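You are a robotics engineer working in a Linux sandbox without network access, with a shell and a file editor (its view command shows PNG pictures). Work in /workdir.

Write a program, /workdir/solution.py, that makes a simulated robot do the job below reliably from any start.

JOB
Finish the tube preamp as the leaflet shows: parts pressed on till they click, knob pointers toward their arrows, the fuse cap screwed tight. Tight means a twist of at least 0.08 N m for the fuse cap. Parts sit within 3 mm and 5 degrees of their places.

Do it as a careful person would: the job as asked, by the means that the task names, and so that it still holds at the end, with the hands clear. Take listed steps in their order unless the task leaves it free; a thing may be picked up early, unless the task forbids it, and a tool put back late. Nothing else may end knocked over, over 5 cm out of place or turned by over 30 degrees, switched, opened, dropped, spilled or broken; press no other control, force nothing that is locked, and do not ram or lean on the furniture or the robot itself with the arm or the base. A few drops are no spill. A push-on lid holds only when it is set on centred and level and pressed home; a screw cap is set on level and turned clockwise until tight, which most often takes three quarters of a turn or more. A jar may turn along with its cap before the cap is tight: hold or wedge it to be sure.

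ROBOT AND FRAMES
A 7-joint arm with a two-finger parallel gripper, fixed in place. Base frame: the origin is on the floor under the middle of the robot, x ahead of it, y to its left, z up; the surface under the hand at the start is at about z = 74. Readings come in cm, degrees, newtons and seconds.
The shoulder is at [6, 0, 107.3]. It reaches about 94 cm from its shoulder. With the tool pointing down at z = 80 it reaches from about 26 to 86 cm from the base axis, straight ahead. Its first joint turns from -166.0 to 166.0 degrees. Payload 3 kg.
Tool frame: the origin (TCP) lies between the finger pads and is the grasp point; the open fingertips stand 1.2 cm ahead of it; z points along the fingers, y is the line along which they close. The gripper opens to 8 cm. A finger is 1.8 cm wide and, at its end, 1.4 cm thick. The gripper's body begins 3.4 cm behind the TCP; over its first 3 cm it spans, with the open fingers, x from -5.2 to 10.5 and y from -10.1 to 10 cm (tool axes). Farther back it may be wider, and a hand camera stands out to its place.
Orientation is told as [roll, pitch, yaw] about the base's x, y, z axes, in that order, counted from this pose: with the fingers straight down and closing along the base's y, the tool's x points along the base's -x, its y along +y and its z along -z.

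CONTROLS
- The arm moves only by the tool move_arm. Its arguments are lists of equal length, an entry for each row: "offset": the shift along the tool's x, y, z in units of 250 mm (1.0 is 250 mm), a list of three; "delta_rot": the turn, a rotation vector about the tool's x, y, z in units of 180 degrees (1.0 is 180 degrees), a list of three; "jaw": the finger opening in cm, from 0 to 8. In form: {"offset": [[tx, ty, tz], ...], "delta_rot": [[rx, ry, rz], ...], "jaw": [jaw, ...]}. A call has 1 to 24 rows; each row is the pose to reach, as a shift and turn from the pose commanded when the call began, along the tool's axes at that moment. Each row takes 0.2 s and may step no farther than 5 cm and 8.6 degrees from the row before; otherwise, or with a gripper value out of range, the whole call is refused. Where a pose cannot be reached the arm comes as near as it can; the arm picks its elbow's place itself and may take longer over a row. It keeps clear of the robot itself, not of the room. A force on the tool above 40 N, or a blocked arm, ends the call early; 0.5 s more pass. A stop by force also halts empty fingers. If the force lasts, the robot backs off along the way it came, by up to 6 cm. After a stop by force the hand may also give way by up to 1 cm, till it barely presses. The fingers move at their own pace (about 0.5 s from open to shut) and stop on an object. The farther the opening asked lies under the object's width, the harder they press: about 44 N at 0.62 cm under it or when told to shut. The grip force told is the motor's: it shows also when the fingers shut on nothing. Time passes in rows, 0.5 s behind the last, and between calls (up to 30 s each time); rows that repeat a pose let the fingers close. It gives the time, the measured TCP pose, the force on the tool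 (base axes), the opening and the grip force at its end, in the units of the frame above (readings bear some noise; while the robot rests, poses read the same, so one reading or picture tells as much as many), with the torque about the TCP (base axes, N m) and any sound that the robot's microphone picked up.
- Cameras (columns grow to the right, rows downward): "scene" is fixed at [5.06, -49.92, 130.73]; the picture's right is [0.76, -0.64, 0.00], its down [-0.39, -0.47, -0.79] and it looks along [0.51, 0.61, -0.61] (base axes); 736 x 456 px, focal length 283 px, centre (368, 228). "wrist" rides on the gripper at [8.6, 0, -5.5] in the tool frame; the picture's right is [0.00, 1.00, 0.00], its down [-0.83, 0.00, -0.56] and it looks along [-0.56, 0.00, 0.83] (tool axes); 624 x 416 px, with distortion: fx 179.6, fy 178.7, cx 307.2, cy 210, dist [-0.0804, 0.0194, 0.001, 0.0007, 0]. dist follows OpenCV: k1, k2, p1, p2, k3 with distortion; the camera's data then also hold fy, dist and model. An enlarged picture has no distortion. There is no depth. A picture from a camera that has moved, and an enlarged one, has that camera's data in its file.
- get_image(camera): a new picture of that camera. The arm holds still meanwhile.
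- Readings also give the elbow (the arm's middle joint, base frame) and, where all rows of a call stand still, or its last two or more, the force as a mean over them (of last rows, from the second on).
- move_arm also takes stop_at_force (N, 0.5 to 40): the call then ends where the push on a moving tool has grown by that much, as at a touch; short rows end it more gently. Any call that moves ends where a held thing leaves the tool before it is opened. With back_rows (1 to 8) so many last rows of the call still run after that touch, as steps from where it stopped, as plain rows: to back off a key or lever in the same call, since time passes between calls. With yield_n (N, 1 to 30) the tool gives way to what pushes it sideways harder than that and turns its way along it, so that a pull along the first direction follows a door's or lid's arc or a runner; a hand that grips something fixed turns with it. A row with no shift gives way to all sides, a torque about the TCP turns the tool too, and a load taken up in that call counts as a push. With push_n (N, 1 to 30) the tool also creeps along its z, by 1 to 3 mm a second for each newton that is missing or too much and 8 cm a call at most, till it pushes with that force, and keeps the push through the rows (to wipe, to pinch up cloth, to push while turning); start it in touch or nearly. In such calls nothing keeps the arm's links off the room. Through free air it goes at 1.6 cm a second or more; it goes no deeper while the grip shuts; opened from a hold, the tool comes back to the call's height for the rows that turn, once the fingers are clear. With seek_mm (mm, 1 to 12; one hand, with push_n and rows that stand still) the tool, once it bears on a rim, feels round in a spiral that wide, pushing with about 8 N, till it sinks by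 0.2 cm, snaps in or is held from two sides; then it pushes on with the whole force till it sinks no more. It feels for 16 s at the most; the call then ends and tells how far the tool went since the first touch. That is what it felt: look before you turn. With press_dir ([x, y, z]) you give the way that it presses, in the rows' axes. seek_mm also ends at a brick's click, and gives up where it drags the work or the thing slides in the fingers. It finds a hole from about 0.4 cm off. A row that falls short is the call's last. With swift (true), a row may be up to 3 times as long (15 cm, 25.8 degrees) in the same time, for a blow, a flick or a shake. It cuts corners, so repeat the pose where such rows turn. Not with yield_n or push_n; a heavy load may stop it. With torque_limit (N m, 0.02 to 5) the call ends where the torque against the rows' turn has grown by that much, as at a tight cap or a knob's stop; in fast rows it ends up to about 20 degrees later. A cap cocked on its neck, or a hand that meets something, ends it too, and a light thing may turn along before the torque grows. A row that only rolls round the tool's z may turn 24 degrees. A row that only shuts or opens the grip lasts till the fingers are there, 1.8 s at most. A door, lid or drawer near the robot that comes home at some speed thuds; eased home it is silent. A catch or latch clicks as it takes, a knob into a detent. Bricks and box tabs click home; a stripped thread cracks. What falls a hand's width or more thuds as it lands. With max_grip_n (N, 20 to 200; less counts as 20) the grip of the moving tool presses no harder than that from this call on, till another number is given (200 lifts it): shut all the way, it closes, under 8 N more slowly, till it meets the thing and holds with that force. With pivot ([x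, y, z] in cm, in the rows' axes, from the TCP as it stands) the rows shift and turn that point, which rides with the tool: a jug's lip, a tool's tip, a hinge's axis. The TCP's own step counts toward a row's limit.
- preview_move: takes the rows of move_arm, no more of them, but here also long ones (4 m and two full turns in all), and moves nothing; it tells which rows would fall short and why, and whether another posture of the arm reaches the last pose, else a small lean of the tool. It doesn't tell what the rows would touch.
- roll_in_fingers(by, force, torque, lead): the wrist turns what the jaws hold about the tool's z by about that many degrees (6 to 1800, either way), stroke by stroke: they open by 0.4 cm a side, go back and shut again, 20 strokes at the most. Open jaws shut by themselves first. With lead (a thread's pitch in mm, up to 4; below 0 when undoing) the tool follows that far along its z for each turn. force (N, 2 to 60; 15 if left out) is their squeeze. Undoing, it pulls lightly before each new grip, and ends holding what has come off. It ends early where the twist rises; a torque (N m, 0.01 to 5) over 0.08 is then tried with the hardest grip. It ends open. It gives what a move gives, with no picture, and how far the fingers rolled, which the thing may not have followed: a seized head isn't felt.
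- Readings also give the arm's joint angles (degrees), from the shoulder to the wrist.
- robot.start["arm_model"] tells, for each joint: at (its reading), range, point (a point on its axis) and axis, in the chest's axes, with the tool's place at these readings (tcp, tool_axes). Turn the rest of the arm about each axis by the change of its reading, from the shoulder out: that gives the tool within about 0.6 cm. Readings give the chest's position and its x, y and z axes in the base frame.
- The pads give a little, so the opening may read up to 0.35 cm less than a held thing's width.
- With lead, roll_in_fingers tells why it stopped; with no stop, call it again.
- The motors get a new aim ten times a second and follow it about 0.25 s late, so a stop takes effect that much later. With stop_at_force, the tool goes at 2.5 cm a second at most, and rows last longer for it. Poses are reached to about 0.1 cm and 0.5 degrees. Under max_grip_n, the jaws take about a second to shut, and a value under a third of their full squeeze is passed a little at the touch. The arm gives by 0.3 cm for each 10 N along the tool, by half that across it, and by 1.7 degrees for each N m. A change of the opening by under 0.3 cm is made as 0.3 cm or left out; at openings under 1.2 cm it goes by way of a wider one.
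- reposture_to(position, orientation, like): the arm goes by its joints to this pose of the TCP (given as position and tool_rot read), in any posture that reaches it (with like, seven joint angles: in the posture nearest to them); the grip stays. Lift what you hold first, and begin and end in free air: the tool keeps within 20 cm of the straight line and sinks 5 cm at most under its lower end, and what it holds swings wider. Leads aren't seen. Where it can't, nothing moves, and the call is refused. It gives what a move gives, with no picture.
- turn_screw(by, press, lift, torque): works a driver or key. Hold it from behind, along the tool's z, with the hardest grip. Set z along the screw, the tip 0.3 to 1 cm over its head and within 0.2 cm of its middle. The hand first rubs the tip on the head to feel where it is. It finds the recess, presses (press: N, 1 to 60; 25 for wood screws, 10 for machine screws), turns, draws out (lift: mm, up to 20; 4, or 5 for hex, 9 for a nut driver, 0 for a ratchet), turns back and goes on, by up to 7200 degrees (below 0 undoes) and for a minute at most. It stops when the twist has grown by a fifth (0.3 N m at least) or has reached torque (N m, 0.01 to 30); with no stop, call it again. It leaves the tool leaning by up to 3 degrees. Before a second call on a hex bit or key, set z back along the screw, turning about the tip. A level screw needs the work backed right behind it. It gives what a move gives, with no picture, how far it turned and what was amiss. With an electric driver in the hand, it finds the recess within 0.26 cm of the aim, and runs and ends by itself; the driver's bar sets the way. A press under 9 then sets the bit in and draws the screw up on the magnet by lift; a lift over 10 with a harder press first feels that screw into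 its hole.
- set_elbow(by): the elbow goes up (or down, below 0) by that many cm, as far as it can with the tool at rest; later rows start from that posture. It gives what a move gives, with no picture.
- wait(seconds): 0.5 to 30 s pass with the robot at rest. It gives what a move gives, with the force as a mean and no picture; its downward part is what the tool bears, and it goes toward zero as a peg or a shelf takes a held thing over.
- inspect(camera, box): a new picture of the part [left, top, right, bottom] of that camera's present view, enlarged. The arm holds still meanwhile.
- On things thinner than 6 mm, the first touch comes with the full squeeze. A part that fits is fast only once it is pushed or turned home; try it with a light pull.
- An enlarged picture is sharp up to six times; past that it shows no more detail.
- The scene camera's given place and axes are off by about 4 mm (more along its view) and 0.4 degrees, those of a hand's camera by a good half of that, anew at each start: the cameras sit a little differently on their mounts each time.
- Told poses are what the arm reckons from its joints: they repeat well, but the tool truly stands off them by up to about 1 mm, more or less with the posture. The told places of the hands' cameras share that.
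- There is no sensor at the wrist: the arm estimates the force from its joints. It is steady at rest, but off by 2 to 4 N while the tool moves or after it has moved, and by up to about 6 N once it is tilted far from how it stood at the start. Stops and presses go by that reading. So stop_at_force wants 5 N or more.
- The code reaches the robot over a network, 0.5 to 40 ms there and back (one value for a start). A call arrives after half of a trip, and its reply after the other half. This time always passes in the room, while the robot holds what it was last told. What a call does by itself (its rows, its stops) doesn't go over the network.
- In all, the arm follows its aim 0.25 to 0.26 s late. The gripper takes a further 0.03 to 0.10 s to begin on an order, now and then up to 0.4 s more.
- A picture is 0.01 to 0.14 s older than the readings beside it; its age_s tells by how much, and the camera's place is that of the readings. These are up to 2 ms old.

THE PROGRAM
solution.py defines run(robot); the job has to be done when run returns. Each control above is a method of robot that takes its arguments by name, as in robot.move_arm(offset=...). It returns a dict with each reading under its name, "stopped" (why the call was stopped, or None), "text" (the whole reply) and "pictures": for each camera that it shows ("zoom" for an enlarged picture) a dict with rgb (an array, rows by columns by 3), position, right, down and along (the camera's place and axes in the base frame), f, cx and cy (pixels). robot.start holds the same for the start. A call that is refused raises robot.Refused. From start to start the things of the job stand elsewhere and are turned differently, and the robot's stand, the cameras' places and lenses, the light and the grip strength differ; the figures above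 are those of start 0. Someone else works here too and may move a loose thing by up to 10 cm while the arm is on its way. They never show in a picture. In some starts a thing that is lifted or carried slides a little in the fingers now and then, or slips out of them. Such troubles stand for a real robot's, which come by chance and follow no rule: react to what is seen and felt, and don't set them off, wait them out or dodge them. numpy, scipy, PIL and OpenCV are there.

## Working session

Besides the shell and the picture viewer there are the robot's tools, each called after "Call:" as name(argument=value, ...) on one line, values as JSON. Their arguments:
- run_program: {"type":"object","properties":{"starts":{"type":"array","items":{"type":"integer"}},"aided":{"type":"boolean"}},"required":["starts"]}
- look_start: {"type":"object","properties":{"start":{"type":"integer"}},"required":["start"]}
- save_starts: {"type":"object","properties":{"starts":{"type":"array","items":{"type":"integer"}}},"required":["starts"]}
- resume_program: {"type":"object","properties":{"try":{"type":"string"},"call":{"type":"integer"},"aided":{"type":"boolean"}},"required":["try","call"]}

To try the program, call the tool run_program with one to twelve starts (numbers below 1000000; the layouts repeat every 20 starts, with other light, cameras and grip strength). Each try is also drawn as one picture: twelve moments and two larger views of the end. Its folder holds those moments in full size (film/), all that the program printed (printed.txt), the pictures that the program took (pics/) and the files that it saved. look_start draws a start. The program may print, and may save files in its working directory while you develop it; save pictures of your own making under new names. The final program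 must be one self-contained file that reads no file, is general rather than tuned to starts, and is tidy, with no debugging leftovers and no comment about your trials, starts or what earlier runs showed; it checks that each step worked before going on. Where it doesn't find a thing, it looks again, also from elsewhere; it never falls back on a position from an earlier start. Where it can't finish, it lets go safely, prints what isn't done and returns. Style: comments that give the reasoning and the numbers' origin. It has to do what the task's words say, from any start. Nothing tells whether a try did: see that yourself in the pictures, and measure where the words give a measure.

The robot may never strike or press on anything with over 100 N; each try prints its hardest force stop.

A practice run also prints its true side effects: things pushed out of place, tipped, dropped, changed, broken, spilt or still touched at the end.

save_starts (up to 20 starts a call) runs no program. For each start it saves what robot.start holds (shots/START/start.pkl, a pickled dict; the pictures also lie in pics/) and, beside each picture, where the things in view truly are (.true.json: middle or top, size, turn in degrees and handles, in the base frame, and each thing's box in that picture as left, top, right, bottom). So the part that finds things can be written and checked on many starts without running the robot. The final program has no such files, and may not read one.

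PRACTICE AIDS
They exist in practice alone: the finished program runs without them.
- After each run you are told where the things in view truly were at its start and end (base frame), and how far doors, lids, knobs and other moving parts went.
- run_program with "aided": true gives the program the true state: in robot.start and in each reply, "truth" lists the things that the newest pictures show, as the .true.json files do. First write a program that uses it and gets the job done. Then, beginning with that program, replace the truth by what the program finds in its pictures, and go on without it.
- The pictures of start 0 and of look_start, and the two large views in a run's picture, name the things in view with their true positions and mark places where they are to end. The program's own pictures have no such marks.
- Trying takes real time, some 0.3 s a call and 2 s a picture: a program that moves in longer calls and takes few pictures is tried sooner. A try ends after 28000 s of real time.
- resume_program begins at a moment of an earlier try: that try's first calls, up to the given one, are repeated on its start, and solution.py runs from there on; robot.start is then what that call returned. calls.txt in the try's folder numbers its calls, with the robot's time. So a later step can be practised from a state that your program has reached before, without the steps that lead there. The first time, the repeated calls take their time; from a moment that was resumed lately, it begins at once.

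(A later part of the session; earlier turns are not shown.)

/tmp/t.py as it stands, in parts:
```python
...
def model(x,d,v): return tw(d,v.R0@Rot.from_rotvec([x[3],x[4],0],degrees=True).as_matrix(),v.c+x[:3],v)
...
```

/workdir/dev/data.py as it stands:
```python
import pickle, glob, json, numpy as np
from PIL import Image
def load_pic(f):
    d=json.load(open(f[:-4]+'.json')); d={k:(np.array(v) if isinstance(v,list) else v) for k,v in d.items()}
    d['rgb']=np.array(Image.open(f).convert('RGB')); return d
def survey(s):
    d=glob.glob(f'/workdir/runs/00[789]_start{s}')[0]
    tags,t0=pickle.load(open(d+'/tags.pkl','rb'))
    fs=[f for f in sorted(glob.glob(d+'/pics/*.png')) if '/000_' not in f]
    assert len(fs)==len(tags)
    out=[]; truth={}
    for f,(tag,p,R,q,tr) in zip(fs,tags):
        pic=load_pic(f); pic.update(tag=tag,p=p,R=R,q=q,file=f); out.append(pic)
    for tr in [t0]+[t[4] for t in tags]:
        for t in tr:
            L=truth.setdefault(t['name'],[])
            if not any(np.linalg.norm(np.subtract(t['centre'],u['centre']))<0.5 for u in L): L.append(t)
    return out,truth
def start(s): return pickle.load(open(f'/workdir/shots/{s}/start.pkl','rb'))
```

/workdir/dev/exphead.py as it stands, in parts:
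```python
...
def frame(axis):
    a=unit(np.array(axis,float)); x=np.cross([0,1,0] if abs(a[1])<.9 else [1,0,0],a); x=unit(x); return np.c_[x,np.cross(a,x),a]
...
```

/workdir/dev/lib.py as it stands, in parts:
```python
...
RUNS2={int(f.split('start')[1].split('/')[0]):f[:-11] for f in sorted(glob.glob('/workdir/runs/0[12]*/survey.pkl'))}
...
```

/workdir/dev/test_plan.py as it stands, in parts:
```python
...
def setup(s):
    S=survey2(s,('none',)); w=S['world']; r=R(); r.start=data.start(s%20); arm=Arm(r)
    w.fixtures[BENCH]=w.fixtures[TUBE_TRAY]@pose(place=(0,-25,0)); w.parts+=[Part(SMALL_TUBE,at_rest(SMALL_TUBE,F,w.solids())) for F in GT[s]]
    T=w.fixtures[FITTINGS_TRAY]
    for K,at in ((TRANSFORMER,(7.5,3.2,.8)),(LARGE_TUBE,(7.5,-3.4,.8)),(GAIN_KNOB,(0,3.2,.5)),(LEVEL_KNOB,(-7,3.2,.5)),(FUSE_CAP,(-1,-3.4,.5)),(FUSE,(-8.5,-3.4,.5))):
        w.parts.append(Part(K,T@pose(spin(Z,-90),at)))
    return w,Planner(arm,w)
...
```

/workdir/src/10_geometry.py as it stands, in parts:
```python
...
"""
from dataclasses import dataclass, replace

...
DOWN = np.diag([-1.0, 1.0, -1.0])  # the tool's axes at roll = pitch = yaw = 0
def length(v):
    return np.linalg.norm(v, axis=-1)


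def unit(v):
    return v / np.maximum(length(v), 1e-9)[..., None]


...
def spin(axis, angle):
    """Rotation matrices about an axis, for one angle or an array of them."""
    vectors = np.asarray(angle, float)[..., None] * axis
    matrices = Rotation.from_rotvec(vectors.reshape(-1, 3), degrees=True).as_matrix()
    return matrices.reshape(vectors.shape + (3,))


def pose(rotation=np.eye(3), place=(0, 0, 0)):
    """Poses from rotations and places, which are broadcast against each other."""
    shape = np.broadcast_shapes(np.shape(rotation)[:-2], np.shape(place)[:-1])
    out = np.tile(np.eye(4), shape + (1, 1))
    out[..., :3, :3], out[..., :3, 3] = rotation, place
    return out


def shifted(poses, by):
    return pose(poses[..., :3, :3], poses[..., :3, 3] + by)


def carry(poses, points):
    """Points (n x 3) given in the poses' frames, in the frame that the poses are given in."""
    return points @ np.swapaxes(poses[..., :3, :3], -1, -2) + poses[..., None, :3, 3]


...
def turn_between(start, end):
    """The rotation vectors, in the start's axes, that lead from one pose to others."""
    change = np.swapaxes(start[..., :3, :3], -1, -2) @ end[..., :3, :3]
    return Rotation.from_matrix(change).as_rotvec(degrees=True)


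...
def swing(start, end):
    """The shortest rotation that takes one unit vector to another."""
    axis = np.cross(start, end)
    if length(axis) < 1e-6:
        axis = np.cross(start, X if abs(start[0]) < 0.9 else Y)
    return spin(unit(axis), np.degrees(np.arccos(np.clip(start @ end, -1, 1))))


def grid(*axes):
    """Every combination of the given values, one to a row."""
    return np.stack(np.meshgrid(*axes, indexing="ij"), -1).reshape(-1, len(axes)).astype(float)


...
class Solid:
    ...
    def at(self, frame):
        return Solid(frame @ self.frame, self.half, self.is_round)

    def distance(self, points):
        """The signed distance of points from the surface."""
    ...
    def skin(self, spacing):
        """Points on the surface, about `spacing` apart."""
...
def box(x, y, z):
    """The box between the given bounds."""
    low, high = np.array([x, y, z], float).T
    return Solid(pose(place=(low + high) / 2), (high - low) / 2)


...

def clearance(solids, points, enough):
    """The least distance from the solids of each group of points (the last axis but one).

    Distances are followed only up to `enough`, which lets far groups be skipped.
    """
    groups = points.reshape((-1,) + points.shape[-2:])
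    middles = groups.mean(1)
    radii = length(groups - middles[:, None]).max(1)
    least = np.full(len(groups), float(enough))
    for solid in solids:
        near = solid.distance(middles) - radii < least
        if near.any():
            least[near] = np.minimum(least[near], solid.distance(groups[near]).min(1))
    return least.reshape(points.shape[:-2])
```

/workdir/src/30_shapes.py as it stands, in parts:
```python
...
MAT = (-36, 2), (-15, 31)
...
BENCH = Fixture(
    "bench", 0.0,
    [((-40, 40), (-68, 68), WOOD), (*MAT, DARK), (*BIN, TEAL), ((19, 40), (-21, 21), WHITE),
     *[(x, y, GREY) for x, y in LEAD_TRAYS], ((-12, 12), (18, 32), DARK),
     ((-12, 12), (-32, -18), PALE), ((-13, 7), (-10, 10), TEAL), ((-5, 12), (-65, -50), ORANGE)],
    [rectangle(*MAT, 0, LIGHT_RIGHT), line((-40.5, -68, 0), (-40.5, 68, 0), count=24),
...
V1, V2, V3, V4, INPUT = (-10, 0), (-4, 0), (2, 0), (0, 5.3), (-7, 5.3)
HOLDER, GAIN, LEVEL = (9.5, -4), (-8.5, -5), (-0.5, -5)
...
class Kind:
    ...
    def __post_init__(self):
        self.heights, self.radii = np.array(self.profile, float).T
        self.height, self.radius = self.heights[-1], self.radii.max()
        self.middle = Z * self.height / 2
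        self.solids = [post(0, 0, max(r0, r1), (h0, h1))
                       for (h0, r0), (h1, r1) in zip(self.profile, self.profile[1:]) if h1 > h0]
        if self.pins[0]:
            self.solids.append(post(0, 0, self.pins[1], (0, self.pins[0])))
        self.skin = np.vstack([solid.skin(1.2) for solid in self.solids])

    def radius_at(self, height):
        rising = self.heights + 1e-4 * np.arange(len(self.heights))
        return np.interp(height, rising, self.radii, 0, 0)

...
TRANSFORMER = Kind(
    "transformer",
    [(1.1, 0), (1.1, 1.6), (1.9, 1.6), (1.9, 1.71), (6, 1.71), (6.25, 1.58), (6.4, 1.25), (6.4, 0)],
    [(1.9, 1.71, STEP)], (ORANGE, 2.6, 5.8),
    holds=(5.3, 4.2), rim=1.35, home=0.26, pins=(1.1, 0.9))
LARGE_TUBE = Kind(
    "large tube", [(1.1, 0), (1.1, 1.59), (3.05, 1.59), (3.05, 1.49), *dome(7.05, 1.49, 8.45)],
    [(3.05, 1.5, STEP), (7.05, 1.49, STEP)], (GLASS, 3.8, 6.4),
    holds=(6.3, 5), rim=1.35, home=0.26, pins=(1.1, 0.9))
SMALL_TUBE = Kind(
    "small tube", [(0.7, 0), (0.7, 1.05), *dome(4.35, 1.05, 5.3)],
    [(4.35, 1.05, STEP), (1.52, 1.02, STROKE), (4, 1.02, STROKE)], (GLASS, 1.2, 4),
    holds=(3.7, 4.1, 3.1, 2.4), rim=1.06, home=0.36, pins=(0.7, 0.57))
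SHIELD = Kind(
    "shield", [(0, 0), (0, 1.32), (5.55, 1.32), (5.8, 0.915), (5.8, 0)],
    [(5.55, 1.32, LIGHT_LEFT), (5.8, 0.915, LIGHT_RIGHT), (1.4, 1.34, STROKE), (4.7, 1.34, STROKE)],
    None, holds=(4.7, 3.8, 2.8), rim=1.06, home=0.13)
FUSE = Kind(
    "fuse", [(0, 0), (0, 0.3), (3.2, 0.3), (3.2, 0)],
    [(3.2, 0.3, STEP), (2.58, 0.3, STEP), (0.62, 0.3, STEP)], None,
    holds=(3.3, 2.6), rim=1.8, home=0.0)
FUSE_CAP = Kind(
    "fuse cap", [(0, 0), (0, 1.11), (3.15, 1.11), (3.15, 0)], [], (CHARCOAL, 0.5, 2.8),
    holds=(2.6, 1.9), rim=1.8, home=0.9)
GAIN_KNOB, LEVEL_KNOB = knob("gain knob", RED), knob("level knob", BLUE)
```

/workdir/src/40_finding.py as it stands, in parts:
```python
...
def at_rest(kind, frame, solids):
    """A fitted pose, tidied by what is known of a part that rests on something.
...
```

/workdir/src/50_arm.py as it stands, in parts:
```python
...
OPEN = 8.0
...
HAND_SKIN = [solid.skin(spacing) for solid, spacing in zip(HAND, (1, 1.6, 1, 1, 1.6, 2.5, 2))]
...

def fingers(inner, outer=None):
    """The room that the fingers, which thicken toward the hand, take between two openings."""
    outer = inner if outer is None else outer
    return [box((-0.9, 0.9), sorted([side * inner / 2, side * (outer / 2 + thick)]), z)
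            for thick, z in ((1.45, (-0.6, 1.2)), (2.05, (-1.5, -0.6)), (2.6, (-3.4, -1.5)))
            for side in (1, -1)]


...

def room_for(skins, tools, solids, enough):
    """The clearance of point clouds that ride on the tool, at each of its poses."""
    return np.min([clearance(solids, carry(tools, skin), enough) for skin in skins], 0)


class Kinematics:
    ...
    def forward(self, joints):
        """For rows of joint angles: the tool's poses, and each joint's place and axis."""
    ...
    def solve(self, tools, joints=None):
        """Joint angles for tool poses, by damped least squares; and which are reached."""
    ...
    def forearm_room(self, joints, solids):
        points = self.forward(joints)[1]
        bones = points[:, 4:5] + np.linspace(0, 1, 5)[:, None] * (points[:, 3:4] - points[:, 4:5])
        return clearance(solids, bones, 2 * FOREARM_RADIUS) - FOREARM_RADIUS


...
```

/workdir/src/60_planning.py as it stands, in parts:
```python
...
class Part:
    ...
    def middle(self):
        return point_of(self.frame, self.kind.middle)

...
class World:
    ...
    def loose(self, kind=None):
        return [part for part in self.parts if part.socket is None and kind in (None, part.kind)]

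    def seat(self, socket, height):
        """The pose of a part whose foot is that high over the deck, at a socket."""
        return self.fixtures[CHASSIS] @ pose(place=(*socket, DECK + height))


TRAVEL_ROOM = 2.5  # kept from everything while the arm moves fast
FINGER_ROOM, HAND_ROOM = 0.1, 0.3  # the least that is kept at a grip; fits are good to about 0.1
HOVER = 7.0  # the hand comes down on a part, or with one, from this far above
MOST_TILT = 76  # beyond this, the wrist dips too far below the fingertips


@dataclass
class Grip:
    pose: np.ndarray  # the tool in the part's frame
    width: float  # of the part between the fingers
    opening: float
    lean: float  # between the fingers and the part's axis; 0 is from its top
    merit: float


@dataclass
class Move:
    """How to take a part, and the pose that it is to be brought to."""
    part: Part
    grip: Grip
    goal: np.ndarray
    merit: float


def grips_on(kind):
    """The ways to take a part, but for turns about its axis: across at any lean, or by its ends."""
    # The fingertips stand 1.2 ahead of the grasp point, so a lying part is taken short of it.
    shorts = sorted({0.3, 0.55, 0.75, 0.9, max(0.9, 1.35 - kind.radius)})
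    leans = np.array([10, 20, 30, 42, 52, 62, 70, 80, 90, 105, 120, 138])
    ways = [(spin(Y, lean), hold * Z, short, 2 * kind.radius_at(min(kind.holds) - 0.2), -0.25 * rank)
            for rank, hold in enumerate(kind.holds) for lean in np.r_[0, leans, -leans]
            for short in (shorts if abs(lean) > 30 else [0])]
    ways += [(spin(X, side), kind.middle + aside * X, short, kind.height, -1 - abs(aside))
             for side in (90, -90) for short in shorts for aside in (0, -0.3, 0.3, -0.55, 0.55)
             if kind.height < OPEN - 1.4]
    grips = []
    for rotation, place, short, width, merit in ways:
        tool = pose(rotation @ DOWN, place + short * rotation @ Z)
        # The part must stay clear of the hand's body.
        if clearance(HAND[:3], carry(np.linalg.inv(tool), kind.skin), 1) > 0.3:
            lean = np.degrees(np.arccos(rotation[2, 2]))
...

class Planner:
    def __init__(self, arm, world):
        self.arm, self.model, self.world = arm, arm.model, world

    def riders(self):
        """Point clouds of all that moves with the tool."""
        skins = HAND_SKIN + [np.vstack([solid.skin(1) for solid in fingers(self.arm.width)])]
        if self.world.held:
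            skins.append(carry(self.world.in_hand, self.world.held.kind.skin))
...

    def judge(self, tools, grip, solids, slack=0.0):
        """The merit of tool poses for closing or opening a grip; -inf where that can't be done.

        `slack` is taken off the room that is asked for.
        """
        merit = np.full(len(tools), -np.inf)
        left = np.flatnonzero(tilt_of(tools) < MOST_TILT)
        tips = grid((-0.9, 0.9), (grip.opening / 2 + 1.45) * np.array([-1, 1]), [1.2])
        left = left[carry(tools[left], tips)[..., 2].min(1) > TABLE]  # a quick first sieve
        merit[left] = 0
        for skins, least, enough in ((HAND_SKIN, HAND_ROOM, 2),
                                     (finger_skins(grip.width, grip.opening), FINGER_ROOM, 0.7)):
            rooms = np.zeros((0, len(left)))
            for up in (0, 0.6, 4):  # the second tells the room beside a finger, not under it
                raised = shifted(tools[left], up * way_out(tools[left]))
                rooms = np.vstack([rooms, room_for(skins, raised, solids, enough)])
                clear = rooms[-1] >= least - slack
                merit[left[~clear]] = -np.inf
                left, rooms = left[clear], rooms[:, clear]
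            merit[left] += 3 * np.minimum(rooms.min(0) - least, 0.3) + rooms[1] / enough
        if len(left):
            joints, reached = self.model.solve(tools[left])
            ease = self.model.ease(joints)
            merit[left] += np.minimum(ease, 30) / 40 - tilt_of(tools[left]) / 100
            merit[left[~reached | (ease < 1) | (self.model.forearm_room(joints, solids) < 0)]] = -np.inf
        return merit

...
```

```bash
cd /workdir && python3 - <<'EOF'
f='/workdir/src/60_planning.py'; s=open(f).read()
a=s.index('TRAVEL_ROOM = 2.5'); b=s.index('class Planner:')
s=s[:a]+'''TRAVEL_ROOM = 2.5  # kept from everything while the arm moves fast
HOVER = 7.0  # the hand comes down on a part, or with one, from this far above
# The room wanted at a grip, since fits are good to about 0.1 and poses to half a degree: for
# the fingers, for the hand's body, and between the open fingers and the part itself.
FINGER_ROOM, HAND_ROOM, JAW_ROOM = 0.1, 0.3, 0.25
AMPLE = 0.35  # more room than this beyond what is wanted is of no more use


@dataclass
class Grip:
    taking: np.ndarray  # the tool's pose as it closes
    pose: np.ndarray  # the tool in the part's frame, once the fingers have set the part straight
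    width: float  # of the part between the fingers
    opening: float
    room: float  # beyond what is wanted
    merit: float

    @property
    def lean(self):
        """The angle between the fingers and the part's axis; 0 is from its top."""
        return tilt_of(self.pose)


@dataclass
class Move:
    """How to take a part, and the pose that it is to be brought to: at a socket or on the mat."""
    part: Part
    grip: Grip
    goal: np.ndarray
    socket: tuple
    merit: float


def way_out(tools):
    """As nearly up as the tool can go without its fingers moving toward the part."""
    closing = tools[..., :3, 1]
    return unit(Z - closing[..., 2:] * closing)


def tilt_of(tools):
    return np.degrees(np.arccos(np.clip(-tools[..., 2, 2], -1, 1)))


def finger_room(tools, openings, solids):
    sides = pose(spin(Z, [0, 180]))[:, None] @ pose(place=openings[:, None] * Y / 2)
    return room_for(FINGER_SKIN, tools @ sides, solids, 1).min(0)


def grip_poses(roll, turn, lean, skew, hold, short, aside):
    """Tool poses in a part's frame.

    The tool is turned about the part's axis, leans from it, and is rolled about its own z: by 0
    or 180 to close across the part, by 90 or 270 to close on its ends, and by `skew` more. Its
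    grasp point stays `short` of the axis and `aside` from it, at the height `hold`.
    """
    rotation = spin(Z, turn) @ spin(Y, -lean) @ DOWN @ spin(Z, roll + skew)
    return pose(rotation, hold[:, None] * Z) @ pose(place=aside[:, None] * X - short[:, None] * Z)


'''+s[b:]
a=s.index('    def judge(self')
s=s[:a]+'''    def judge(self, tools, widths, openings, solids):
        """For tool poses at which a grip closes or opens: the room to spare, and a merit."""
        rooms = [np.full(len(tools), AMPLE), (76 - tilt_of(tools)) / 10]  # beyond, the wrist dips
        for raised in (tools, shifted(tools, 3 * way_out(tools))):
            rooms += [finger_room(raised, gap, solids) - FINGER_ROOM for gap in (widths, openings)]
            rooms.append((room_for(HAND_SKIN, raised, solids, 1.5) - HAND_ROOM) / 2)
        room, merit = np.min(rooms, 0), -tilt_of(tools) / 100
        # The joints take long to work out, so that is left out for the hopeless poses.
        hopeful = room > min(room.max(), 0) - 0.6
        joints, _ = self.model.solve(tools[hopeful])
        reached = self.model.forward(joints)[0]
        miss = (length(reached[:, :3, 3] - tools[hopeful, :3, 3])
                + length(turn_between(reached, tools[hopeful])) / 3)
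        ease = np.minimum(self.model.ease(joints), 30)
        room[hopeful] = np.min([room[hopeful], np.where(miss > 0.05, -0.3 - miss / 3, ease / 15),
                                self.model.forearm_room(joints, solids) / 3], 0)
        merit[hopeful] += ease / 40
        room[~hopeful] -= 1
        return room, merit + 6 * room

    def grips(self, part, roll, values, solids):
        """Grips for rows of (turn, lean, skew, hold, short, aside, gap); the best first."""
        kind, by_ends = part.kind, roll % 180 != 0
        turn, lean, skew, hold, short, aside, gap = values.T
        tools = part.frame @ grip_poses(roll, turn, lean, skew, hold, short, aside)
        straight = np.full_like(lean, 90) if by_ends else lean
        poses = grip_poses(roll, turn, straight, 0 * skew, hold, short, aside)
        widths = np.full_like(gap, kind.height if by_ends else kind.width)
        openings = np.minimum(np.maximum(widths, 2 * kind.radius) + gap, OPEN)
        room, merit = self.judge(tools, widths, openings, solids)
        body = [solid.at(part.frame) for solid in kind.solids]
        own = np.minimum(finger_room(tools, openings, body) - JAW_ROOM,
                         room_for(HAND_SKIN[:3], tools, body, 1) - HAND_ROOM)
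        # Shallow and crooked grips are the less sure, and a grip on the ends than one across.
        merit += (6 * np.minimum(own - room, 0) + np.minimum(own, 0.5) - 1.2 * short ** 2
                  - (skew / 25) ** 2 - ((lean - straight) / 12) ** 2 - np.abs(aside)
                  - (0.5 if by_ends else 0.4 * np.abs(hold - kind.holds[0])))
        return [(Grip(tools[k], poses[k], widths[k], openings[k], min(room[k], own[k]), merit[k]),
                 values[k]) for k in np.argsort(-merit)]

    def top_grips(self, part, leans, solids):
        values = grid(np.arange(0, 360, 15), leans, [0], part.kind.holds, [0], [0], (0.7, 1.4, 2.4))
        return [grip for grip, _ in self.grips(part, 0, values, solids)]

    def climb(self, part, roll, low, high, solids):
        """The best grip between bounds, by drawing values ever closer round the best so far."""
        low, high = np.array(low, float), np.array(high, float)
        best = self.grips(part, roll, self.dice.uniform(low, high, (400, 7)), solids)[:10]
        for spread in (0.2, 0.14, 0.1, 0.07, 0.04):
            values = np.repeat([values for _, values in best], 10, 0)
            values = np.clip(self.dice.normal(values, spread * (high - low)), low, high)
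            best = sorted(best + self.grips(part, roll, values, solids),
                          key=lambda found: -found[0].merit)[:10]
        return best[0][0]

    def side_grips(self, part, solids, to_stand):
        """Grips on a part that is not upright: to stand it up with, or else just to shift it.

        Its frame's x axis points down, so a turn of 0 comes from above. The fingertips stand
        1.2 ahead of the grasp point and have to pass the part's axis by a little. To stand it
        up the hand leans over its top, with the camera on that side.
        """
        kind, slope = part.kind, np.degrees(np.arccos(part.frame[2, 2]))
        turn, short = 40 if slope < 150 else 180, max(0.9, 1.3 - kind.radius)
        if to_stand:
            return [self.climb(part, 180, (-turn, 56, 0, min(kind.holds), 0.2, 0, 0.6),
                               (turn, 74, 0, max(kind.holds), short, 0, 2), solids)]
        lean = np.clip([slope - 40, slope + 40], 35, 150)
        grips = [self.climb(part, roll, (-turn, lean[0], -30, 0.25 * kind.height, 0.2, 0, 0.6),
                            (turn, lean[1], 30, 0.8 * kind.height, short, 0, 2), solids)
                 for roll in (0, 180)]
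        if kind.height < OPEN - 1:
            grips += [self.climb(part, roll, (-turn, 75, -15, kind.height / 2, 0.2, -0.55, 0.6),
                                 (turn, 105, 15, kind.height / 2, short, 0.55, 2), solids)
                      for roll in (90, 270)]
        return sorted(grips, key=lambda grip: -grip.merit)

    def rests(self, part, grip, upright):
        """Poses of a held part that stands, or lies, on the mat with room around it.

        A part is laid down only to be taken again, so it gets the middle of the arm's reach.
        """
        rotation = DOWN @ grip.pose[:3, :3].T  # under a tool that points straight down
        axis = rotation[:, 2]
        # A part that tapers lies with its thin end down by as much.
        resting = Z if upright else unit(unit(axis * (1, 1, 0)) - part.kind.taper * Z)
        rotation = swing(axis, resting) @ rotation
        places = grid(*[np.arange(low + 3.5, high - 3, 2.5) for low, high in MAT], [0])
        places = carry(self.world.fixtures[BENCH], places)
        room = clearance(self.world.solids(part)[1:], places[:, None] + Z, 12)  # not the bench top
        away = np.abs(length((places - self.model.shoulder)[:, :2]) - 52)
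        chosen = []
        for index in np.argsort(away / 8 - room):
            if room[index] > 4.5 and all(length(places[index] - other) > 6 for other in chosen):
                chosen.append(places[index])
        places = np.reshape(chosen[:6], (-1, 1, 3)) - Z * (part.kind.skin @ rotation[2]).min()
        turned = spin(Z, np.arange(0, 360, 20)) @ rotation
        offsets = turned @ part.kind.middle * (1, 1, 0)
        return pose(turned, places - offsets).reshape(-1, 4, 4)

    def seats(self, part, socket):
        """Poses of a part at home in a socket; a knob's pointer has to face the back."""
        turns = spin(Z, [0] if part.kind.pointer else np.arange(0, 360, 10))
        return self.world.seat(socket, part.kind.home) @ pose(turns)

    def best_move(self, part, grips, slack, socket=None, upright=True):
        """The best pair of one of the grips and a goal for it, or None."""
        moves, solids, tried = [], self.world.solids(part), set()
        for grip in grips:
            # But for a knob, grips that differ only by their turn have the same goals.
            key = np.round(grip.pose[:3] if part.kind.pointer else grip.pose[2], 3).tobytes()
            if grip.room < -slack or (key, grip.opening) in tried or len(moves) == 12:
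                continue
            tried.add((key, grip.opening))
            goals = self.seats(part, socket) if socket else self.rests(part, grip, upright)
            if len(goals):
                sizes = np.full((2, len(goals)), [[grip.width], [grip.opening]])
                room, merit = self.judge(goals @ grip.pose, *sizes, solids)
                best = merit.argmax()
                if room[best] >= -slack:
                    moves.append(Move(part, grip, goals[best], socket, grip.merit + merit[best]))
        return max(moves, key=lambda move: move.merit, default=None)

    def own_move(self, part, socket, slack, solids):
        """The move of a part that gets it farthest toward its socket, or just out of the way.

        Pressing is surest along the fingers, so a part that can only be had with them leaning
        is first set down nearer. A fuse needs no pressing and would hardly stand.
        """
        if part.upright:
            choices = [((0,), socket), ((-8, 8), socket), ((-15, 15), socket)] if socket else []
            choices += [((0, -10, 10, -20, 20, -30, 30), None)]
            if part.kind is FUSE:
                choices[-1] = (choices[-1][0], socket)
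            for leans, goal in choices:
                if move := self.best_move(part, self.top_grips(part, leans, solids), slack, goal):
                    return move
            return None
        grips = self.side_grips(part, solids, True)
        move = self.best_move(part, grips, -0.1, socket if part.kind is FUSE else None)
        return move or self.best_move(part, self.side_grips(part, solids, False), slack, None, False)

    def next_move(self, part, socket):
        """The part's own move; or that of a loose neighbour, if the grip is much better then."""
        solids, others = self.world.solids(part), [p for p in self.world.loose() if p is not part]
        move = self.own_move(part, socket, 0.3, solids)
        if move and move.grip.room > 0.12:
            return move
        freer = self.own_move(part, socket, 0.3, self.world.solids(part, *others))
        if freer and (move is None or freer.grip.room > move.grip.room + 0.1):
            grip = freer.grip
            sizes = np.array([grip.width]), np.array([grip.opening])
            rooms = [self.judge(grip.taking[None], *sizes, self.world.solids(
                part, *[p for p in others if p is not other]))[0][0] for other in others]
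            for index in np.argsort(rooms):
                other = others[index]
                if rooms[index] < grip.room - 0.05 and not other.lost:
                    if aside := self.own_move(other, None, 0, self.world.solids(other)):
                        return aside
        return move
'''
s=s.replace('''        self.arm, self.model, self.world = arm, arm.model, world
''','''        self.arm, self.model, self.world = arm, arm.model, world
        self.dice = np.random.default_rng(0)
''')
open(f,'w').write(s)
f='/workdir/src/50_arm.py'; s=open(f).read()
a=s.index('def fingers('); b=s.index('def room_for(')
s=s[:a]+'''# One finger, from its pad outward; it thickens toward the hand.
FINGER = [box((-0.9, 0.9), (0, thick), z)
          for thick, z in ((1.45, (-0.6, 1.2)), (2.05, (-1.5, -0.6)), (2.6, (-3.4, -1.5)))]
FINGER_SKIN = [solid.skin(spacing) for solid, spacing in zip(FINGER, (0.45, 0.7, 0.9))]


def fingers(opening):
    return [solid.at(pose(spin(Z, side)) @ pose(place=Y * opening / 2))
            for solid in FINGER for side in (0, 180)]


'''+s[b:]
open(f,'w').write(s)
f='/workdir/src/30_shapes.py'; s=open(f).read()
s=s.replace('''        self.skin = np.vstack([solid.skin(1.2) for solid in self.solids])
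''','''        self.skin = np.vstack([solid.skin(1.2) for solid in self.solids])
        self.width = 2 * float(self.radius_at(min(self.holds) - 0.2))
''')
open(f,'w').write(s)
f='/workdir/src/10_geometry.py'; s=open(f).read()
s=s.replace("from dataclasses import dataclass, replace","from dataclasses import dataclass")
open(f,'w').write(s)
f='/workdir/dev/test_plan.py'; s=open(f).read()
a=s.index('def dg'); 
s=s[:a]+'''SOCK={TRANSFORMER:[INPUT],LARGE_TUBE:[V4],SMALL_TUBE:[V1,V2,V3],SHIELD:[V1,V2,V3],FUSE:[HOLDER],FUSE_CAP:[HOLDER],GAIN_KNOB:[GAIN],LEVEL_KNOB:[LEVEL]}
def desc(m):
    g=m.grip; what='seat' if m.socket else 'stand' if m.goal[2,2]>.99 else 'lay'
    return '%s:%s(%s%.0f r%.2f m%.1f)'%(m.part.kind.name[:2]+m.part.kind.name[-1],what,'E' if g.width>4 else '',g.lean,g.room,m.merit) if not(what=='seat' and g.lean<1 and g.room>.2) else '.'
def apply(w,m):
    m.part.frame=m.goal if m.socket else at_rest(m.part.kind,m.goal,w.solids(m.part)); m.part.socket=m.socket
def job(s):
    w,P=setup(s); out=[]; t=time.time()
    for n in range(16):
        L=[p for p in w.loose(SMALL_TUBE) if not p.upright]
        if not L: break
        L.sort(key=lambda p:-clearance(w.solids(p)[1:],p.middle[None,None]+Z,9)[0])
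        for p in L:
            m=P.next_move(p,None)
            if m: break
        if m is None: out.append('STUCK'); break
        out.append(desc(m)); apply(w,m)
    for K,socks in SOCK.items():
        for so in socks:
            for n in range(4):
                L=w.loose(K); m=P.next_move(L[0],so)
                if m is None: out.append('STUCK '+K.name); L[0].socket=so; break
                out.append(desc(m)); apply(w,m)
                if m.socket: break
    return s,out,time.time()-t
if __name__=='__main__':
  cv2.setNumThreads(1)
  with mp.Pool(2) as pl:
    for s,o,t in pl.imap(job,[int(a) for a in sys.argv[1:]] or list(RUNS2)): print(s,'%.0fs'%t,' '.join(o),flush=True)
'''
open(f,'w').write(s)
EOF
export OMP_NUM_THREADS=1; time python3 dev/test_plan.py 1 22
```

```text
1 148s sme:lay(87 r0.35 m5.5) sme:lay(88 r0.35 m5.4) sme:lay(90 r0.35 m5.5) sme:lay(91 r0.35 m5.6) sme:lay(90 r0.35 m5.6) sme:lay(91 r0.35 m5.4) sme:lay(90 r0.35 m5.5) sme:lay(89 r0.32 m5.5) sme:lay(91 r0.35 m5.3) sme:lay(91 r0.35 m5.5) sme:lay(89 r0.35 m5.4) sme:lay(95 r0.35 m5.5) sme:lay(90 r0.35 m5.4) sme:lay(84 r0.35 m5.4) sme:lay(89 r0.35 m5.6) sme:lay(89 r0.35 m5.4) . . sme:lay(91 r0.35 m5.6) sme:lay(92 r0.35 m5.5) sme:lay(90 r0.35 m5.5) sme:lay(88 r0.35 m5.5) sme:lay(89 r0.35 m5.5) sme:lay(89 r0.35 m5.6) sme:lay(91 r0.35 m5.5) sme:lay(93 r0.35 m5.4) sme:lay(92 r0.35 m5.4) sme:lay(93 r0.35 m5.5) sme:lay(90 r0.35 m5.5) sme:lay(89 r0.35 m5.6) . . . . . . .
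22 115s sme:lay(E90 r0.35 m4.8) sme:lay(88 r0.35 m5.4) sme:lay(86 r0.35 m5.5) sme:lay(91 r0.35 m5.6) sme:lay(90 r0.35 m5.5) sme:lay(89 r0.35 m5.5) sme:lay(86 r0.35 m5.5) sme:lay(88 r0.34 m5.6) sme:lay(91 r0.35 m5.3) sme:lay(90 r0.35 m5.5) sme:lay(93 r0.35 m5.3) sme:stand(70 r0.35 m3.0) sme:lay(E90 r0.33 m2.3) sme:lay(91 r0.35 m5.3) sme:lay(87 r0.35 m5.5) sme:lay(90 r0.35 m5.6) . . . sme:stand(57 r0.35 m4.2) . sme:lay(91 r0.35 m5.5) sme:lay(90 r0.35 m5.6) sme:lay(86 r0.35 m5.4) sme:lay(91 r0.35 m5.5) . . . . . gab:seat(0 r0.15 m3.1) .
real	2m28.366s
user	4m6.139s
sys	0m12.320s
```

```bash
cd /workdir && cat > /tmp/t12.py <<'EOF'
exec(open('/workdir/dev/test_plan.py').read().split("if __name__")[0])
w,P=setup(1); p=w.loose(SMALL_TUBE)[0]; sol=w.solids(p)
import cProfile,pstats
pr=cProfile.Profile(); pr.enable()
g=P.side_grips(p,sol,True)[0]; print(g.lean,g.room,g.merit,g.opening,tilt_of(g.taking))
G=P.rests(p,g,True); T=G@g.pose; n=len(T)
room,merit=P.judge(T,np.full(n,g.width),np.full(n,g.opening),sol); print(np.sort(room)[-10:])
P.side_grips(p,sol,False)
pr.disable()
print(tilt_of(T)[:3],finger_room(T,np.full(n,g.opening),sol).max(),room_for(HAND_SKIN,T,sol,2).max())
q,ok=P.model.solve(T); print(ok.sum(),n); i=np.flatnonzero(ok); print(np.c_[q[i],P.model.ease(q[i]),P.model.forearm_room(q[i],sol),length((T[i,:3,3]-P.model.shoulder)[:,:2])][:20])
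print(P.model.low,P.model.high)
pstats.Stats(pr).sort_stats('tottime').print_stats(8)
EOF
python3 /tmp/t12.py | cut -c1-170
```

```text
74.0 0.35 2.231557733588514 4.06795279018667 15.997700394479772
[-0.02 -0.02 -0.02 -0.02 -0.02 -0.02 -0.02 -0.02 -0.02 -0.02]
[74. 74. 74.] 1.0 0.25392931378130745
87 108
[[  50.57   49.04   15.01  106.98   51.42   78.82   27.61   45.96    3.31   51.83]
 [  57.76   55.88   10.97   91.1    38.1    93.86   28.62   39.12    3.36   52.11]
 [  65.33   64.      8.05   73.47   26.8   109.13   25.65   31.      4.16   52.34]
 [  73.6    72.97    5.24   54.78   15.75  123.57   18.07   18.78    3.52   52.51]
 [  82.64   81.27    1.26   38.24    3.34  134.37    4.33    2.24    6.37   52.58]
 [  91.86   77.5    -3.47   45.66   -9.88  129.8   -12.11    9.66    4.81   52.55]
 [ 100.56   68.38   -6.73   64.26  -21.41  116.49  -22.56   26.62    8.     52.43]
 [ 108.42   59.78   -9.43   82.52  -32.39  101.46  -27.66   35.22    8.     52.23]
 [ 115.82   52.26  -12.86   99.35  -44.43   86.17  -28.64   42.74    8.     51.97]
 [ 122.81   46.24  -17.63  114.06  -59.59   71.69  -25.47   37.19    8.     51.68]
 [ 129.78   42.42  -24.39  125.71  -79.67   59.34  -17.36   30.22    8.     51.4 ]
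 [ 138.58   42.42  -34.25  133.55 -104.86   50.03   -2.88   21.42    8.     51.16]
 [  38.21   41.04   26.82  130.12   92.43   55.66   11.18   39.88    8.     51.27]
 [  43.71   43.99   20.65  120.29   68.87   65.24   22.12   49.71    5.43   51.54]
 [  55.7    46.65   16.91  112.85   57.73   73.25   25.87   48.35    4.99   51.56]
 [  62.73   52.84   12.33   97.93   43.     87.8    28.54   42.16    4.59   51.84]
 [  70.13   60.43    9.07   81.04   31.11  103.     27.13   34.57    3.48   52.1 ]
 [  78.08   68.98    6.37   62.93   20.12  117.77   21.51   26.02    4.67   52.29]
 [  86.87   77.63    2.98   45.32    8.42  130.3    10.37    9.32    5.26   52.41]
 [  96.12   79.53   -1.74   41.55   -4.83  132.68   -6.08    5.55    5.92   52.42]]
[-160.  -95. -160.   36. -160.  -29. -205.] [160.  95. 160. 170. 160. 175. 115.]
         2259224 function calls (2259214 primitive calls) in 6.023 seconds

   Ordered by: internal time
   List reduced from 224 to 8 due to restriction <8>

   ncalls  tottime  percall  cumtime  percall filename:lineno(function)
    60338    1.809    0.000    3.355    0.000 /workdir/src/10_geometry.py:97(distance)
   127391    1.310    0.000    1.310    0.000 {method 'reduce' of 'numpy.ufunc' objects}
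   202219    0.474    0.000    0.474    0.000 /workdir/src/10_geometry.py:105(<genexpr>)
     1018    0.445    0.000    5.033    0.005 /workdir/src/10_geometry.py:146(clearance)
      987    0.321    0.000    0.327    0.000 /workdir/src/10_geometry.py:55(carry)
    60338    0.200    0.000    0.674    0.000 {built-in method builtins.sum}
```

```bash
cd /workdir && python3 - <<'EOF'
f='/workdir/src/10_geometry.py'; s=open(f).read()
a=s.index('def clearance(')
s=s[:a]+'''def clearance(solids, points, enough):
    """The least distance from the solids of each group of points (the last axis but one).

    Distances are followed only up to `enough`, so that groups can be skipped by their bounds.
    """
    groups = points.reshape((-1,) + points.shape[-2:])
    columns = np.ascontiguousarray(groups.transpose(2, 0, 1))
    low, high = columns.min(2).T, columns.max(2).T
    middles = np.reshape([solid.frame[:3, 3] for solid in solids], (-1, 1, 3))
    extents = np.reshape([np.abs(solid.frame[:3, :3]) @ solid.half for solid in solids], (-1, 1, 3))
    gaps = (np.maximum(low - middles, middles - high) - extents).max(2)
    least = np.full(len(groups), float(enough))
    for index in np.flatnonzero((gaps < enough).any(1)):
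        near = gaps[index] < np.maximum(least, 0)
        if near.any():
            least[near] = np.minimum(least[near], solids[index].distance(groups[near]).min(1))
    return least.reshape(points.shape[:-2])
'''
open(f,'w').write(s)
f='/workdir/src/60_planning.py'; s=open(f).read()
s=s.replace("(-turn, 56, 0,","(-turn, 61, 0,").replace("(turn, 74, 0,","(turn, 66, 0,")
open(f,'w').write(s)
EOF
python3 /tmp/t12.py | cut -c1-170 | grep -v '^ \[' ; python3 - <<'EOF'
exec(open('/workdir/dev/lib.py').read())
print([len(s) for s in HAND_SKIN],[len(s) for s in FINGER_SKIN])
EOF
```

```text
65.60635333793019 0.2997052429341155 1.642864433876626 3.8263583487688746 24.39051007564297
[0.35 0.35 0.35 0.35 0.35 0.35 0.35 0.35 0.35 0.35]
[65.61 65.61 65.61] 1.0 1.1123033697967601
89 108
[[  52.65   44.47   14.73  111.01   50.15   71.24   28.83   50.53    5.75   51.82]
[-160.  -95. -160.   36. -160.  -29. -205.] [160.  95. 160. 170. 160. 175. 115.]
         434919 function calls (434909 primitive calls) in 3.023 seconds

   Ordered by: internal time
   List reduced from 230 to 8 due to restriction <8>

   ncalls  tottime  percall  cumtime  percall filename:lineno(function)
     3476    0.925    0.000    1.373    0.000 /workdir/src/10_geometry.py:97(distance)
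     1018    0.505    0.000    2.128    0.002 /workdir/src/10_geometry.py:146(clearance)
    18076    0.330    0.000    0.330    0.000 {method 'reduce' of 'numpy.ufunc' objects}
      987    0.299    0.000    0.302    0.000 /workdir/src/10_geometry.py:55(carry)
    12395    0.190    0.000    0.190    0.000 /workdir/src/10_geometry.py:105(<genexpr>)
       31    0.077    0.002    0.436    0.014 /workdir/src/50_arm.py:66(solve)
      387    0.061    0.000    0.211    0.001 /workdir/src/50_arm.py:53(forward)


[490, 258, 98, 98, 42, 162, 130] [98, 66, 66]
```

```bash
cd /workdir && export OMP_NUM_THREADS=1; time timeout 570 python3 dev/test_plan.py
```

```text
1 68s sme:stand(66 r0.30 m3.8) sme:lay(E90 r0.35 m4.5) sme:stand(66 r0.30 m3.5) shd:stand(10 r0.35 m6.0) sme:lay(E90 r0.35 m3.4) sme:lay(E90 r0.35 m5.0) sme:lay(89 r0.35 m5.2) sme:lay(90 r0.35 m5.5) sme:lay(91 r0.35 m5.4) sme:lay(91 r0.35 m5.6) sme:lay(89 r0.35 m5.6) sme:lay(90 r0.35 m5.4) sme:lay(93 r0.35 m5.4) sme:lay(89 r0.35 m5.5) sme:lay(90 r0.35 m5.6) sme:lay(90 r0.35 m5.5) . . . . sme:lay(86 r0.35 m5.4) sme:lay(90 r0.35 m5.5) sme:lay(90 r0.35 m5.5) sme:lay(88 r0.34 m5.5) . . . . . . .
25 72s sme:lay(115 r0.11 m0.4) sme:lay(87 r0.35 m5.3) sme:stand(66 r0.30 m3.9) shd:stand(0 r0.35 m6.2) shd:stand(10 r0.35 m6.0) sme:lay(E90 r0.22 m2.8) sme:lay(91 r0.35 m5.4) sme:lay(94 r0.35 m5.5) sme:lay(88 r0.34 m5.2) sme:lay(95 r0.34 m5.3) sme:lay(88 r0.35 m5.4) sme:lay(90 r0.35 m5.6) sme:lay(90 r0.35 m5.6) sme:lay(87 r0.35 m5.4) sme:lay(90 r0.35 m5.6) sme:lay(90 r0.35 m5.5) . . sme:lay(E90 r-0.03 m2.2) sme:lay(E90 r0.35 m4.8) sme:lay(84 r0.35 m5.0) sme:lay(94 r0.35 m5.5) sme:stand(66 r0.31 m3.4) . . . . shd:seat(15 r0.32 m4.0) . . . .
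27 12s sme:lay(E90 r0.35 m3.8) sme:lay(88 r0.35 m5.4) sme:stand(66 r0.28 m3.5) sme:lay(104 r0.34 m3.8) sme:stand(66 r0.19 m2.7) . . . . . . . . . . . .
28 83s sme:lay(E90 r0.34 m5.0) sme:lay(88 r0.35 m5.4) sme:stand(66 r0.30 m3.7) sme:lay(E90 r0.35 m4.6) sme:stand(66 r0.30 m4.0) sme:lay(E90 r0.02 m2.3) sme:lay(E90 r0.35 m5.0) sme:lay(E90 r0.35 m5.1) sme:lay(E90 r0.35 m5.0) sme:lay(E90 r0.34 m5.1) sme:lay(E90 r0.35 m5.1) sme:lay(E90 r0.35 m5.0) sme:lay(E90 r0.35 m5.0) sme:lay(E90 r0.35 m5.2) sme:lay(E90 r0.35 m5.0) sme:lay(E90 r0.34 m5.1) . lae:seat(8 r0.35 m5.7) sme:lay(E90 r0.35 m4.8) sme:lay(E90 r0.35 m5.0) sme:lay(E90 r0.35 m5.1) sme:lay(E90 r0.35 m5.0) sme:lay(E90 r0.35 m5.1) sme:lay(E90 r0.34 m4.9) sme:lay(E90 r0.35 m4.9) sme:lay(E90 r0.35 m5.1) sme:lay(E90 r0.35 m5.0) sme:lay(E90 r0.33 m5.1) sme:lay(E90 r0.35 m5.1) sme:lay(E90 r0.35 m5.1) . . . . . . .
20 75s sme:lay(73 r0.24 m3.1) sme:stand(65 r0.30 m4.0) sme:lay(99 r0.35 m4.1) sme:lay(95 r0.35 m5.4) sme:lay(98 r0.35 m5.2) sme:lay(93 r0.34 m5.4) sme:lay(104 r0.35 m5.0) sme:lay(92 r0.35 m5.5) sme:lay(94 r0.35 m5.5) sme:lay(94 r0.35 m5.2) sme:lay(91 r0.35 m5.3) sme:lay(86 r0.35 m5.4) sme:lay(90 r0.35 m5.5) sme:lay(86 r0.34 m5.2) sme:lay(93 r0.29 m5.0) sme:lay(93 r0.35 m5.4) . . sme:lay(107 r0.35 m3.5) sme:lay(E90 r0.35 m5.2) sme:lay(E90 r0.35 m5.1) sme:lay(E90 r0.35 m5.1) sme:lay(E90 r0.35 m5.1) sme:lay(E90 r0.35 m5.1) sme:lay(E90 r0.35 m5.1) sme:lay(E90 r0.35 m5.2) sme:lay(86 r0.34 m5.4) sme:lay(90 r0.35 m5.3) sme:lay(88 r0.35 m5.4) sme:lay(89 r0.35 m5.5) . . . . . . .
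22 13s sme:lay(E90 r0.35 m4.8) sme:stand(66 r0.30 m2.5) sme:lay(E90 r0.22 m2.0) sme:lay(88 r0.34 m5.3) sme:stand(66 r0.30 m4.0) sme:stand(62 r0.31 m3.7) . . . . . . . . . . gab:seat(0 r0.15 m3.1) .
23 15s sme:lay(82 r0.33 m4.4) sme:stand(66 r0.29 m3.9) shd:stand(0 r0.35 m6.0) sme:lay(E90 r0.24 m3.5) sme:stand(66 r0.13 m2.7) . . . . . . . . . . . .
24 27s sme:lay(E90 r0.35 m4.4) sme:stand(65 r0.30 m4.0) sme:lay(E90 r0.34 m4.3) sme:stand(64 r0.28 m3.8) sme:lay(E90 r0.35 m4.0) sme:lay(86 r0.35 m5.0) sme:lay(92 r0.35 m5.5) sme:lay(92 r0.35 m5.4) sme:lay(91 r0.35 m5.5) sme:stand(66 r0.31 m3.6) . . . . . . . . . . . .
26 41s sme:lay(E90 r0.34 m3.8) sme:lay(90 r0.35 m5.3) sme:lay(88 r0.35 m5.2) sme:lay(88 r0.34 m5.2) sme:lay(90 r0.35 m5.2) sme:lay(88 r0.35 m5.1) sme:lay(86 r0.35 m5.1) sme:lay(90 r0.35 m5.3) sme:lay(87 r0.35 m5.0) sme:lay(90 r0.35 m5.3) sme:lay(86 r0.35 m5.2) sme:lay(91 r0.35 m5.1) sme:lay(88 r0.35 m5.2) sme:lay(87 r0.35 m5.2) sme:lay(91 r0.35 m5.1) sme:lay(84 r0.34 m5.1) . . sme:lay(E90 r0.13 m2.3) sme:stand(65 r0.29 m3.8) . sme:stand(66 r0.30 m4.0) . sme:lay(E90 r0.35 m4.7) sme:stand(65 r0.30 m3.9) . . . . . . . .
29 78s sme:lay(E90 r0.35 m4.8) sme:stand(66 r0.30 m3.3) sme:lay(E90 r0.29 m4.0) sme:lay(90 r0.35 m5.2) sme:lay(90 r0.35 m5.6) sme:lay(86 r0.35 m5.4) sme:lay(84 r0.35 m5.1) sme:lay(86 r0.35 m5.2) sme:lay(91 r0.35 m5.4) sme:lay(93 r0.35 m5.4) sme:lay(89 r0.35 m5.6) sme:lay(88 r0.35 m5.3) sme:lay(88 r0.35 m5.6) sme:lay(90 r0.35 m5.3) sme:lay(88 r0.35 m5.1) sme:lay(87 r0.35 m5.2) . . sme:lay(E90 r0.35 m5.0) sme:lay(92 r0.35 m5.5) sme:lay(90 r0.35 m5.5) sme:lay(90 r0.35 m5.6) sme:lay(90 r0.35 m5.5) sme:lay(86 r0.35 m5.3) sme:lay(88 r0.34 m5.5) sme:lay(90 r0.35 m5.4) sme:lay(94 r0.34 m5.3) sme:lay(98 r0.35 m5.3) sme:lay(96 r0.35 m5.3) sme:lay(90 r0.32 m5.4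) . . . . . . .
30 63s sme:lay(89 r0.35 m5.3) sme:stand(65 r0.30 m4.0) sme:lay(E90 r0.35 m5.1) sme:lay(E90 r0.35 m5.0) sme:lay(E90 r0.35 m5.0) sme:lay(E90 r0.35 m5.0) sme:lay(E90 r0.35 m5.1) sme:lay(E90 r0.35 m5.1) sme:lay(E90 r0.35 m5.0) sme:stand(65 r0.30 m3.7) shd:stand(10 r0.35 m5.9) sme:lay(E90 r0.02 m0.8) sme:lay(E90 r0.35 m5.0) sme:lay(E90 r0.35 m5.0) sme:lay(E90 r0.35 m5.1) sme:lay(E90 r0.35 m5.1) . . . sme:lay(E90 r0.35 m5.0) sme:lay(E90 r0.35 m5.1) sme:lay(E90 r0.35 m5.1) sme:lay(E90 r0.35 m5.1) sme:lay(E90 r0.35 m5.0) sme:lay(E90 r0.35 m5.1) sme:lay(E90 r0.35 m5.1) sme:lay(E90 r0.35 m5.1) . . . . . . .
31 82s shd:stand(0 r0.35 m6.2) sme:lay(E90 r0.12 m1.3) sme:stand(65 r0.27 m3.9) sme:lay(107 r0.14 m1.1) sme:lay(E90 r0.35 m5.0) sme:lay(E90 r0.35 m5.1) sme:lay(E90 r0.35 m5.0) sme:lay(E90 r0.35 m5.2) sme:lay(E90 r0.35 m4.9) sme:lay(E90 r0.35 m5.1) sme:lay(E90 r0.34 m5.1) sme:lay(E90 r0.34 m5.1) sme:lay(E90 r0.34 m5.0) sme:lay(E90 r0.35 m5.1) sme:lay(E90 r0.35 m5.0) sme:lay(E90 r0.34 m5.1) . . sme:lay(E90 r0.35 m5.0) sme:lay(E90 r0.35 m5.0) sme:lay(E90 r0.35 m5.1) sme:lay(E90 r0.35 m5.0) sme:lay(E90 r0.35 m5.1) sme:lay(E90 r0.35 m5.1) sme:lay(E90 r0.35 m5.1) sme:lay(E90 r0.35 m4.7) sme:lay(E90 r0.35 m5.1) sme:lay(E90 r0.35 m4.9) sme:lay(E90 r0.35 m5.0) sme:lay(E90 r0.35 m5.1) . . . . . . .
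32 63s sme:lay(E90 r0.35 m3.6) sme:stand(66 r0.30 m2.7) sme:lay(116 r0.24 m3.1) sme:lay(86 r0.35 m5.5) sme:lay(90 r0.35 m5.5) sme:lay(90 r0.35 m5.4) sme:lay(89 r0.35 m5.5) sme:lay(90 r0.35 m5.4) sme:lay(89 r0.35 m5.5) sme:lay(92 r0.35 m5.5) sme:lay(87 r0.35 m5.4) sme:lay(90 r0.35 m5.4) sme:lay(89 r0.35 m5.5) sme:lay(90 r0.35 m5.6) sme:lay(96 r0.35 m5.4) sme:lay(90 r0.35 m5.6) . . sme:lay(87 r0.35 m5.5) sme:lay(89 r0.35 m5.2) sme:lay(89 r0.35 m5.6) sme:lay(91 r0.35 m5.5) sme:lay(89 r0.35 m5.5) sme:lay(88 r0.35 m5.5) sme:lay(91 r0.35 m5.4) sme:lay(92 r0.35 m5.5) sme:lay(87 r0.35 m5.4) sme:lay(90 r0.35 m5.5) sme:lay(90 r0.33 m5.5) sme:stand(65 r0.29 m3.6) . . . . . . .
33 18s sme:lay(E90 r0.21 m2.0) sme:lay(88 r0.35 m5.4) sme:stand(66 r0.31 m4.1) sme:lay(114 r0.35 m3.4) sme:stand(66 r0.30 m3.6) shd:stand(0 r0.35 m6.2) sme:lay(95 r0.22 m4.0) sme:lay(89 r0.35 m5.3) sme:stand(66 r0.30 m4.0) . . . . . . . . . . . .
35 29s sme:lay(E90 r0.35 m4.7) sme:stand(66 r0.30 m3.9) sme:lay(E90 r0.25 m3.0) sme:stand(66 r0.30 m3.8) sme:lay(E90 r0.31 m3.7) sme:stand(65 r0.26 m3.8) . lae:seat(8 r0.35 m5.8) sme:seat(8 r0.35 m5.1) . . shd:seat(8 r0.35 m4.4) shd:seat(8 r0.35 m4.7) shd:stand(30 r0.35 m5.2) . . . gab:seat(15 r0.35 m1.7) .
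36 32s sme:lay(79 r0.35 m5.2) sme:lay(89 r0.35 m5.4) sme:lay(83 r0.35 m5.4) sme:lay(86 r0.34 m5.4) sme:stand(65 r0.28 m3.7) sme:lay(E90 r0.35 m3.7) sme:lay(91 r0.35 m4.8) sme:lay(86 r0.35 m4.8) sme:lay(90 r0.35 m4.9) sme:lay(88 r0.35 m4.7) sme:lay(88 r0.35 m4.8) sme:lay(86 r0.35 m4.8) sme:lay(86 r0.35 m4.8) sme:lay(90 r0.35 m4.8) sme:lay(87 r0.35 m4.8) sme:lay(92 r0.35 m4.9) . . sme:lay(E90 r0.03 m2.3) sme:stand(66 r0.31 m3.9) . sme:lay(87 r0.35 m4.8) sme:lay(88 r0.35 m4.8) sme:lay(90 r0.34 m4.8) sme:lay(83 r0.35 m4.7) sme:stand(65 r0.24 m3.7) . . . . . . . .
37 52s sme:lay(E90 r0.35 m5.2) sme:stand(65 r0.30 m4.0) shd:stand(0 r0.35 m6.1) shd:stand(0 r0.35 m6.1) sme:lay(89 r0.20 m4.1) sme:lay(90 r0.31 m5.3) sme:lay(92 r0.35 m4.9) sme:lay(89 r0.35 m5.2) sme:lay(94 r0.35 m5.0) sme:lay(91 r0.35 m5.0) sme:lay(96 r0.35 m5.4) sme:lay(92 r0.35 m5.5) sme:lay(87 r0.35 m5.4) sme:lay(92 r0.35 m5.4) sme:lay(92 r0.35 m5.3) sme:lay(89 r0.35 m5.6) . . sme:lay(E90 r0.32 m4.0) sme:lay(E90 r0.35 m4.5) sme:lay(E90 r0.35 m4.7) sme:lay(E90 r0.35 m4.5) sme:lay(E90 r0.35 m4.4) sme:lay(E90 r0.35 m4.6) sme:lay(E90 r0.35 m4.6) sme:lay(E90 r0.35 m4.6) sme:lay(E90 r0.35 m4.7) sme:lay(89 r0.33 m4.5) sme:lay(90 r0.35 m4.9) sme:lay(89 r0.35 m4.8) . . . . . . .
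38 63s sme:lay(E90 r0.32 m3.4) sme:stand(66 r0.30 m2.6) shd:stand(0 r0.35 m6.1) sme:lay(E90 r0.11 m2.5) sme:lay(91 r0.28 m5.1) sme:lay(90 r0.33 m5.4) sme:lay(94 r0.33 m5.4) sme:lay(93 r0.35 m5.3) sme:lay(93 r0.35 m5.4) sme:lay(89 r0.35 m5.5) sme:lay(86 r0.35 m5.4) sme:lay(91 r0.35 m5.6) sme:lay(90 r0.35 m5.6) sme:lay(91 r0.35 m5.6) sme:lay(92 r0.35 m5.5) sme:lay(90 r0.35 m5.4) . . sme:lay(E90 r0.32 m4.2) sme:lay(94 r0.35 m5.6) sme:lay(94 r0.35 m5.4) shd:stand(0 r0.35 m6.2) sme:lay(88 r0.33 m5.4) sme:lay(89 r0.35 m5.4) sme:lay(92 r0.35 m5.3) sme:lay(94 r0.35 m5.4) sme:lay(91 r0.35 m5.3) sme:lay(85 r0.35 m5.4) sme:lay(89 r0.35 m5.5) sme:lay(92 r0.35 m5.5) . . . . . . .
real	7m30.388s
user	14m33.802s
sys	0m5.584s
```

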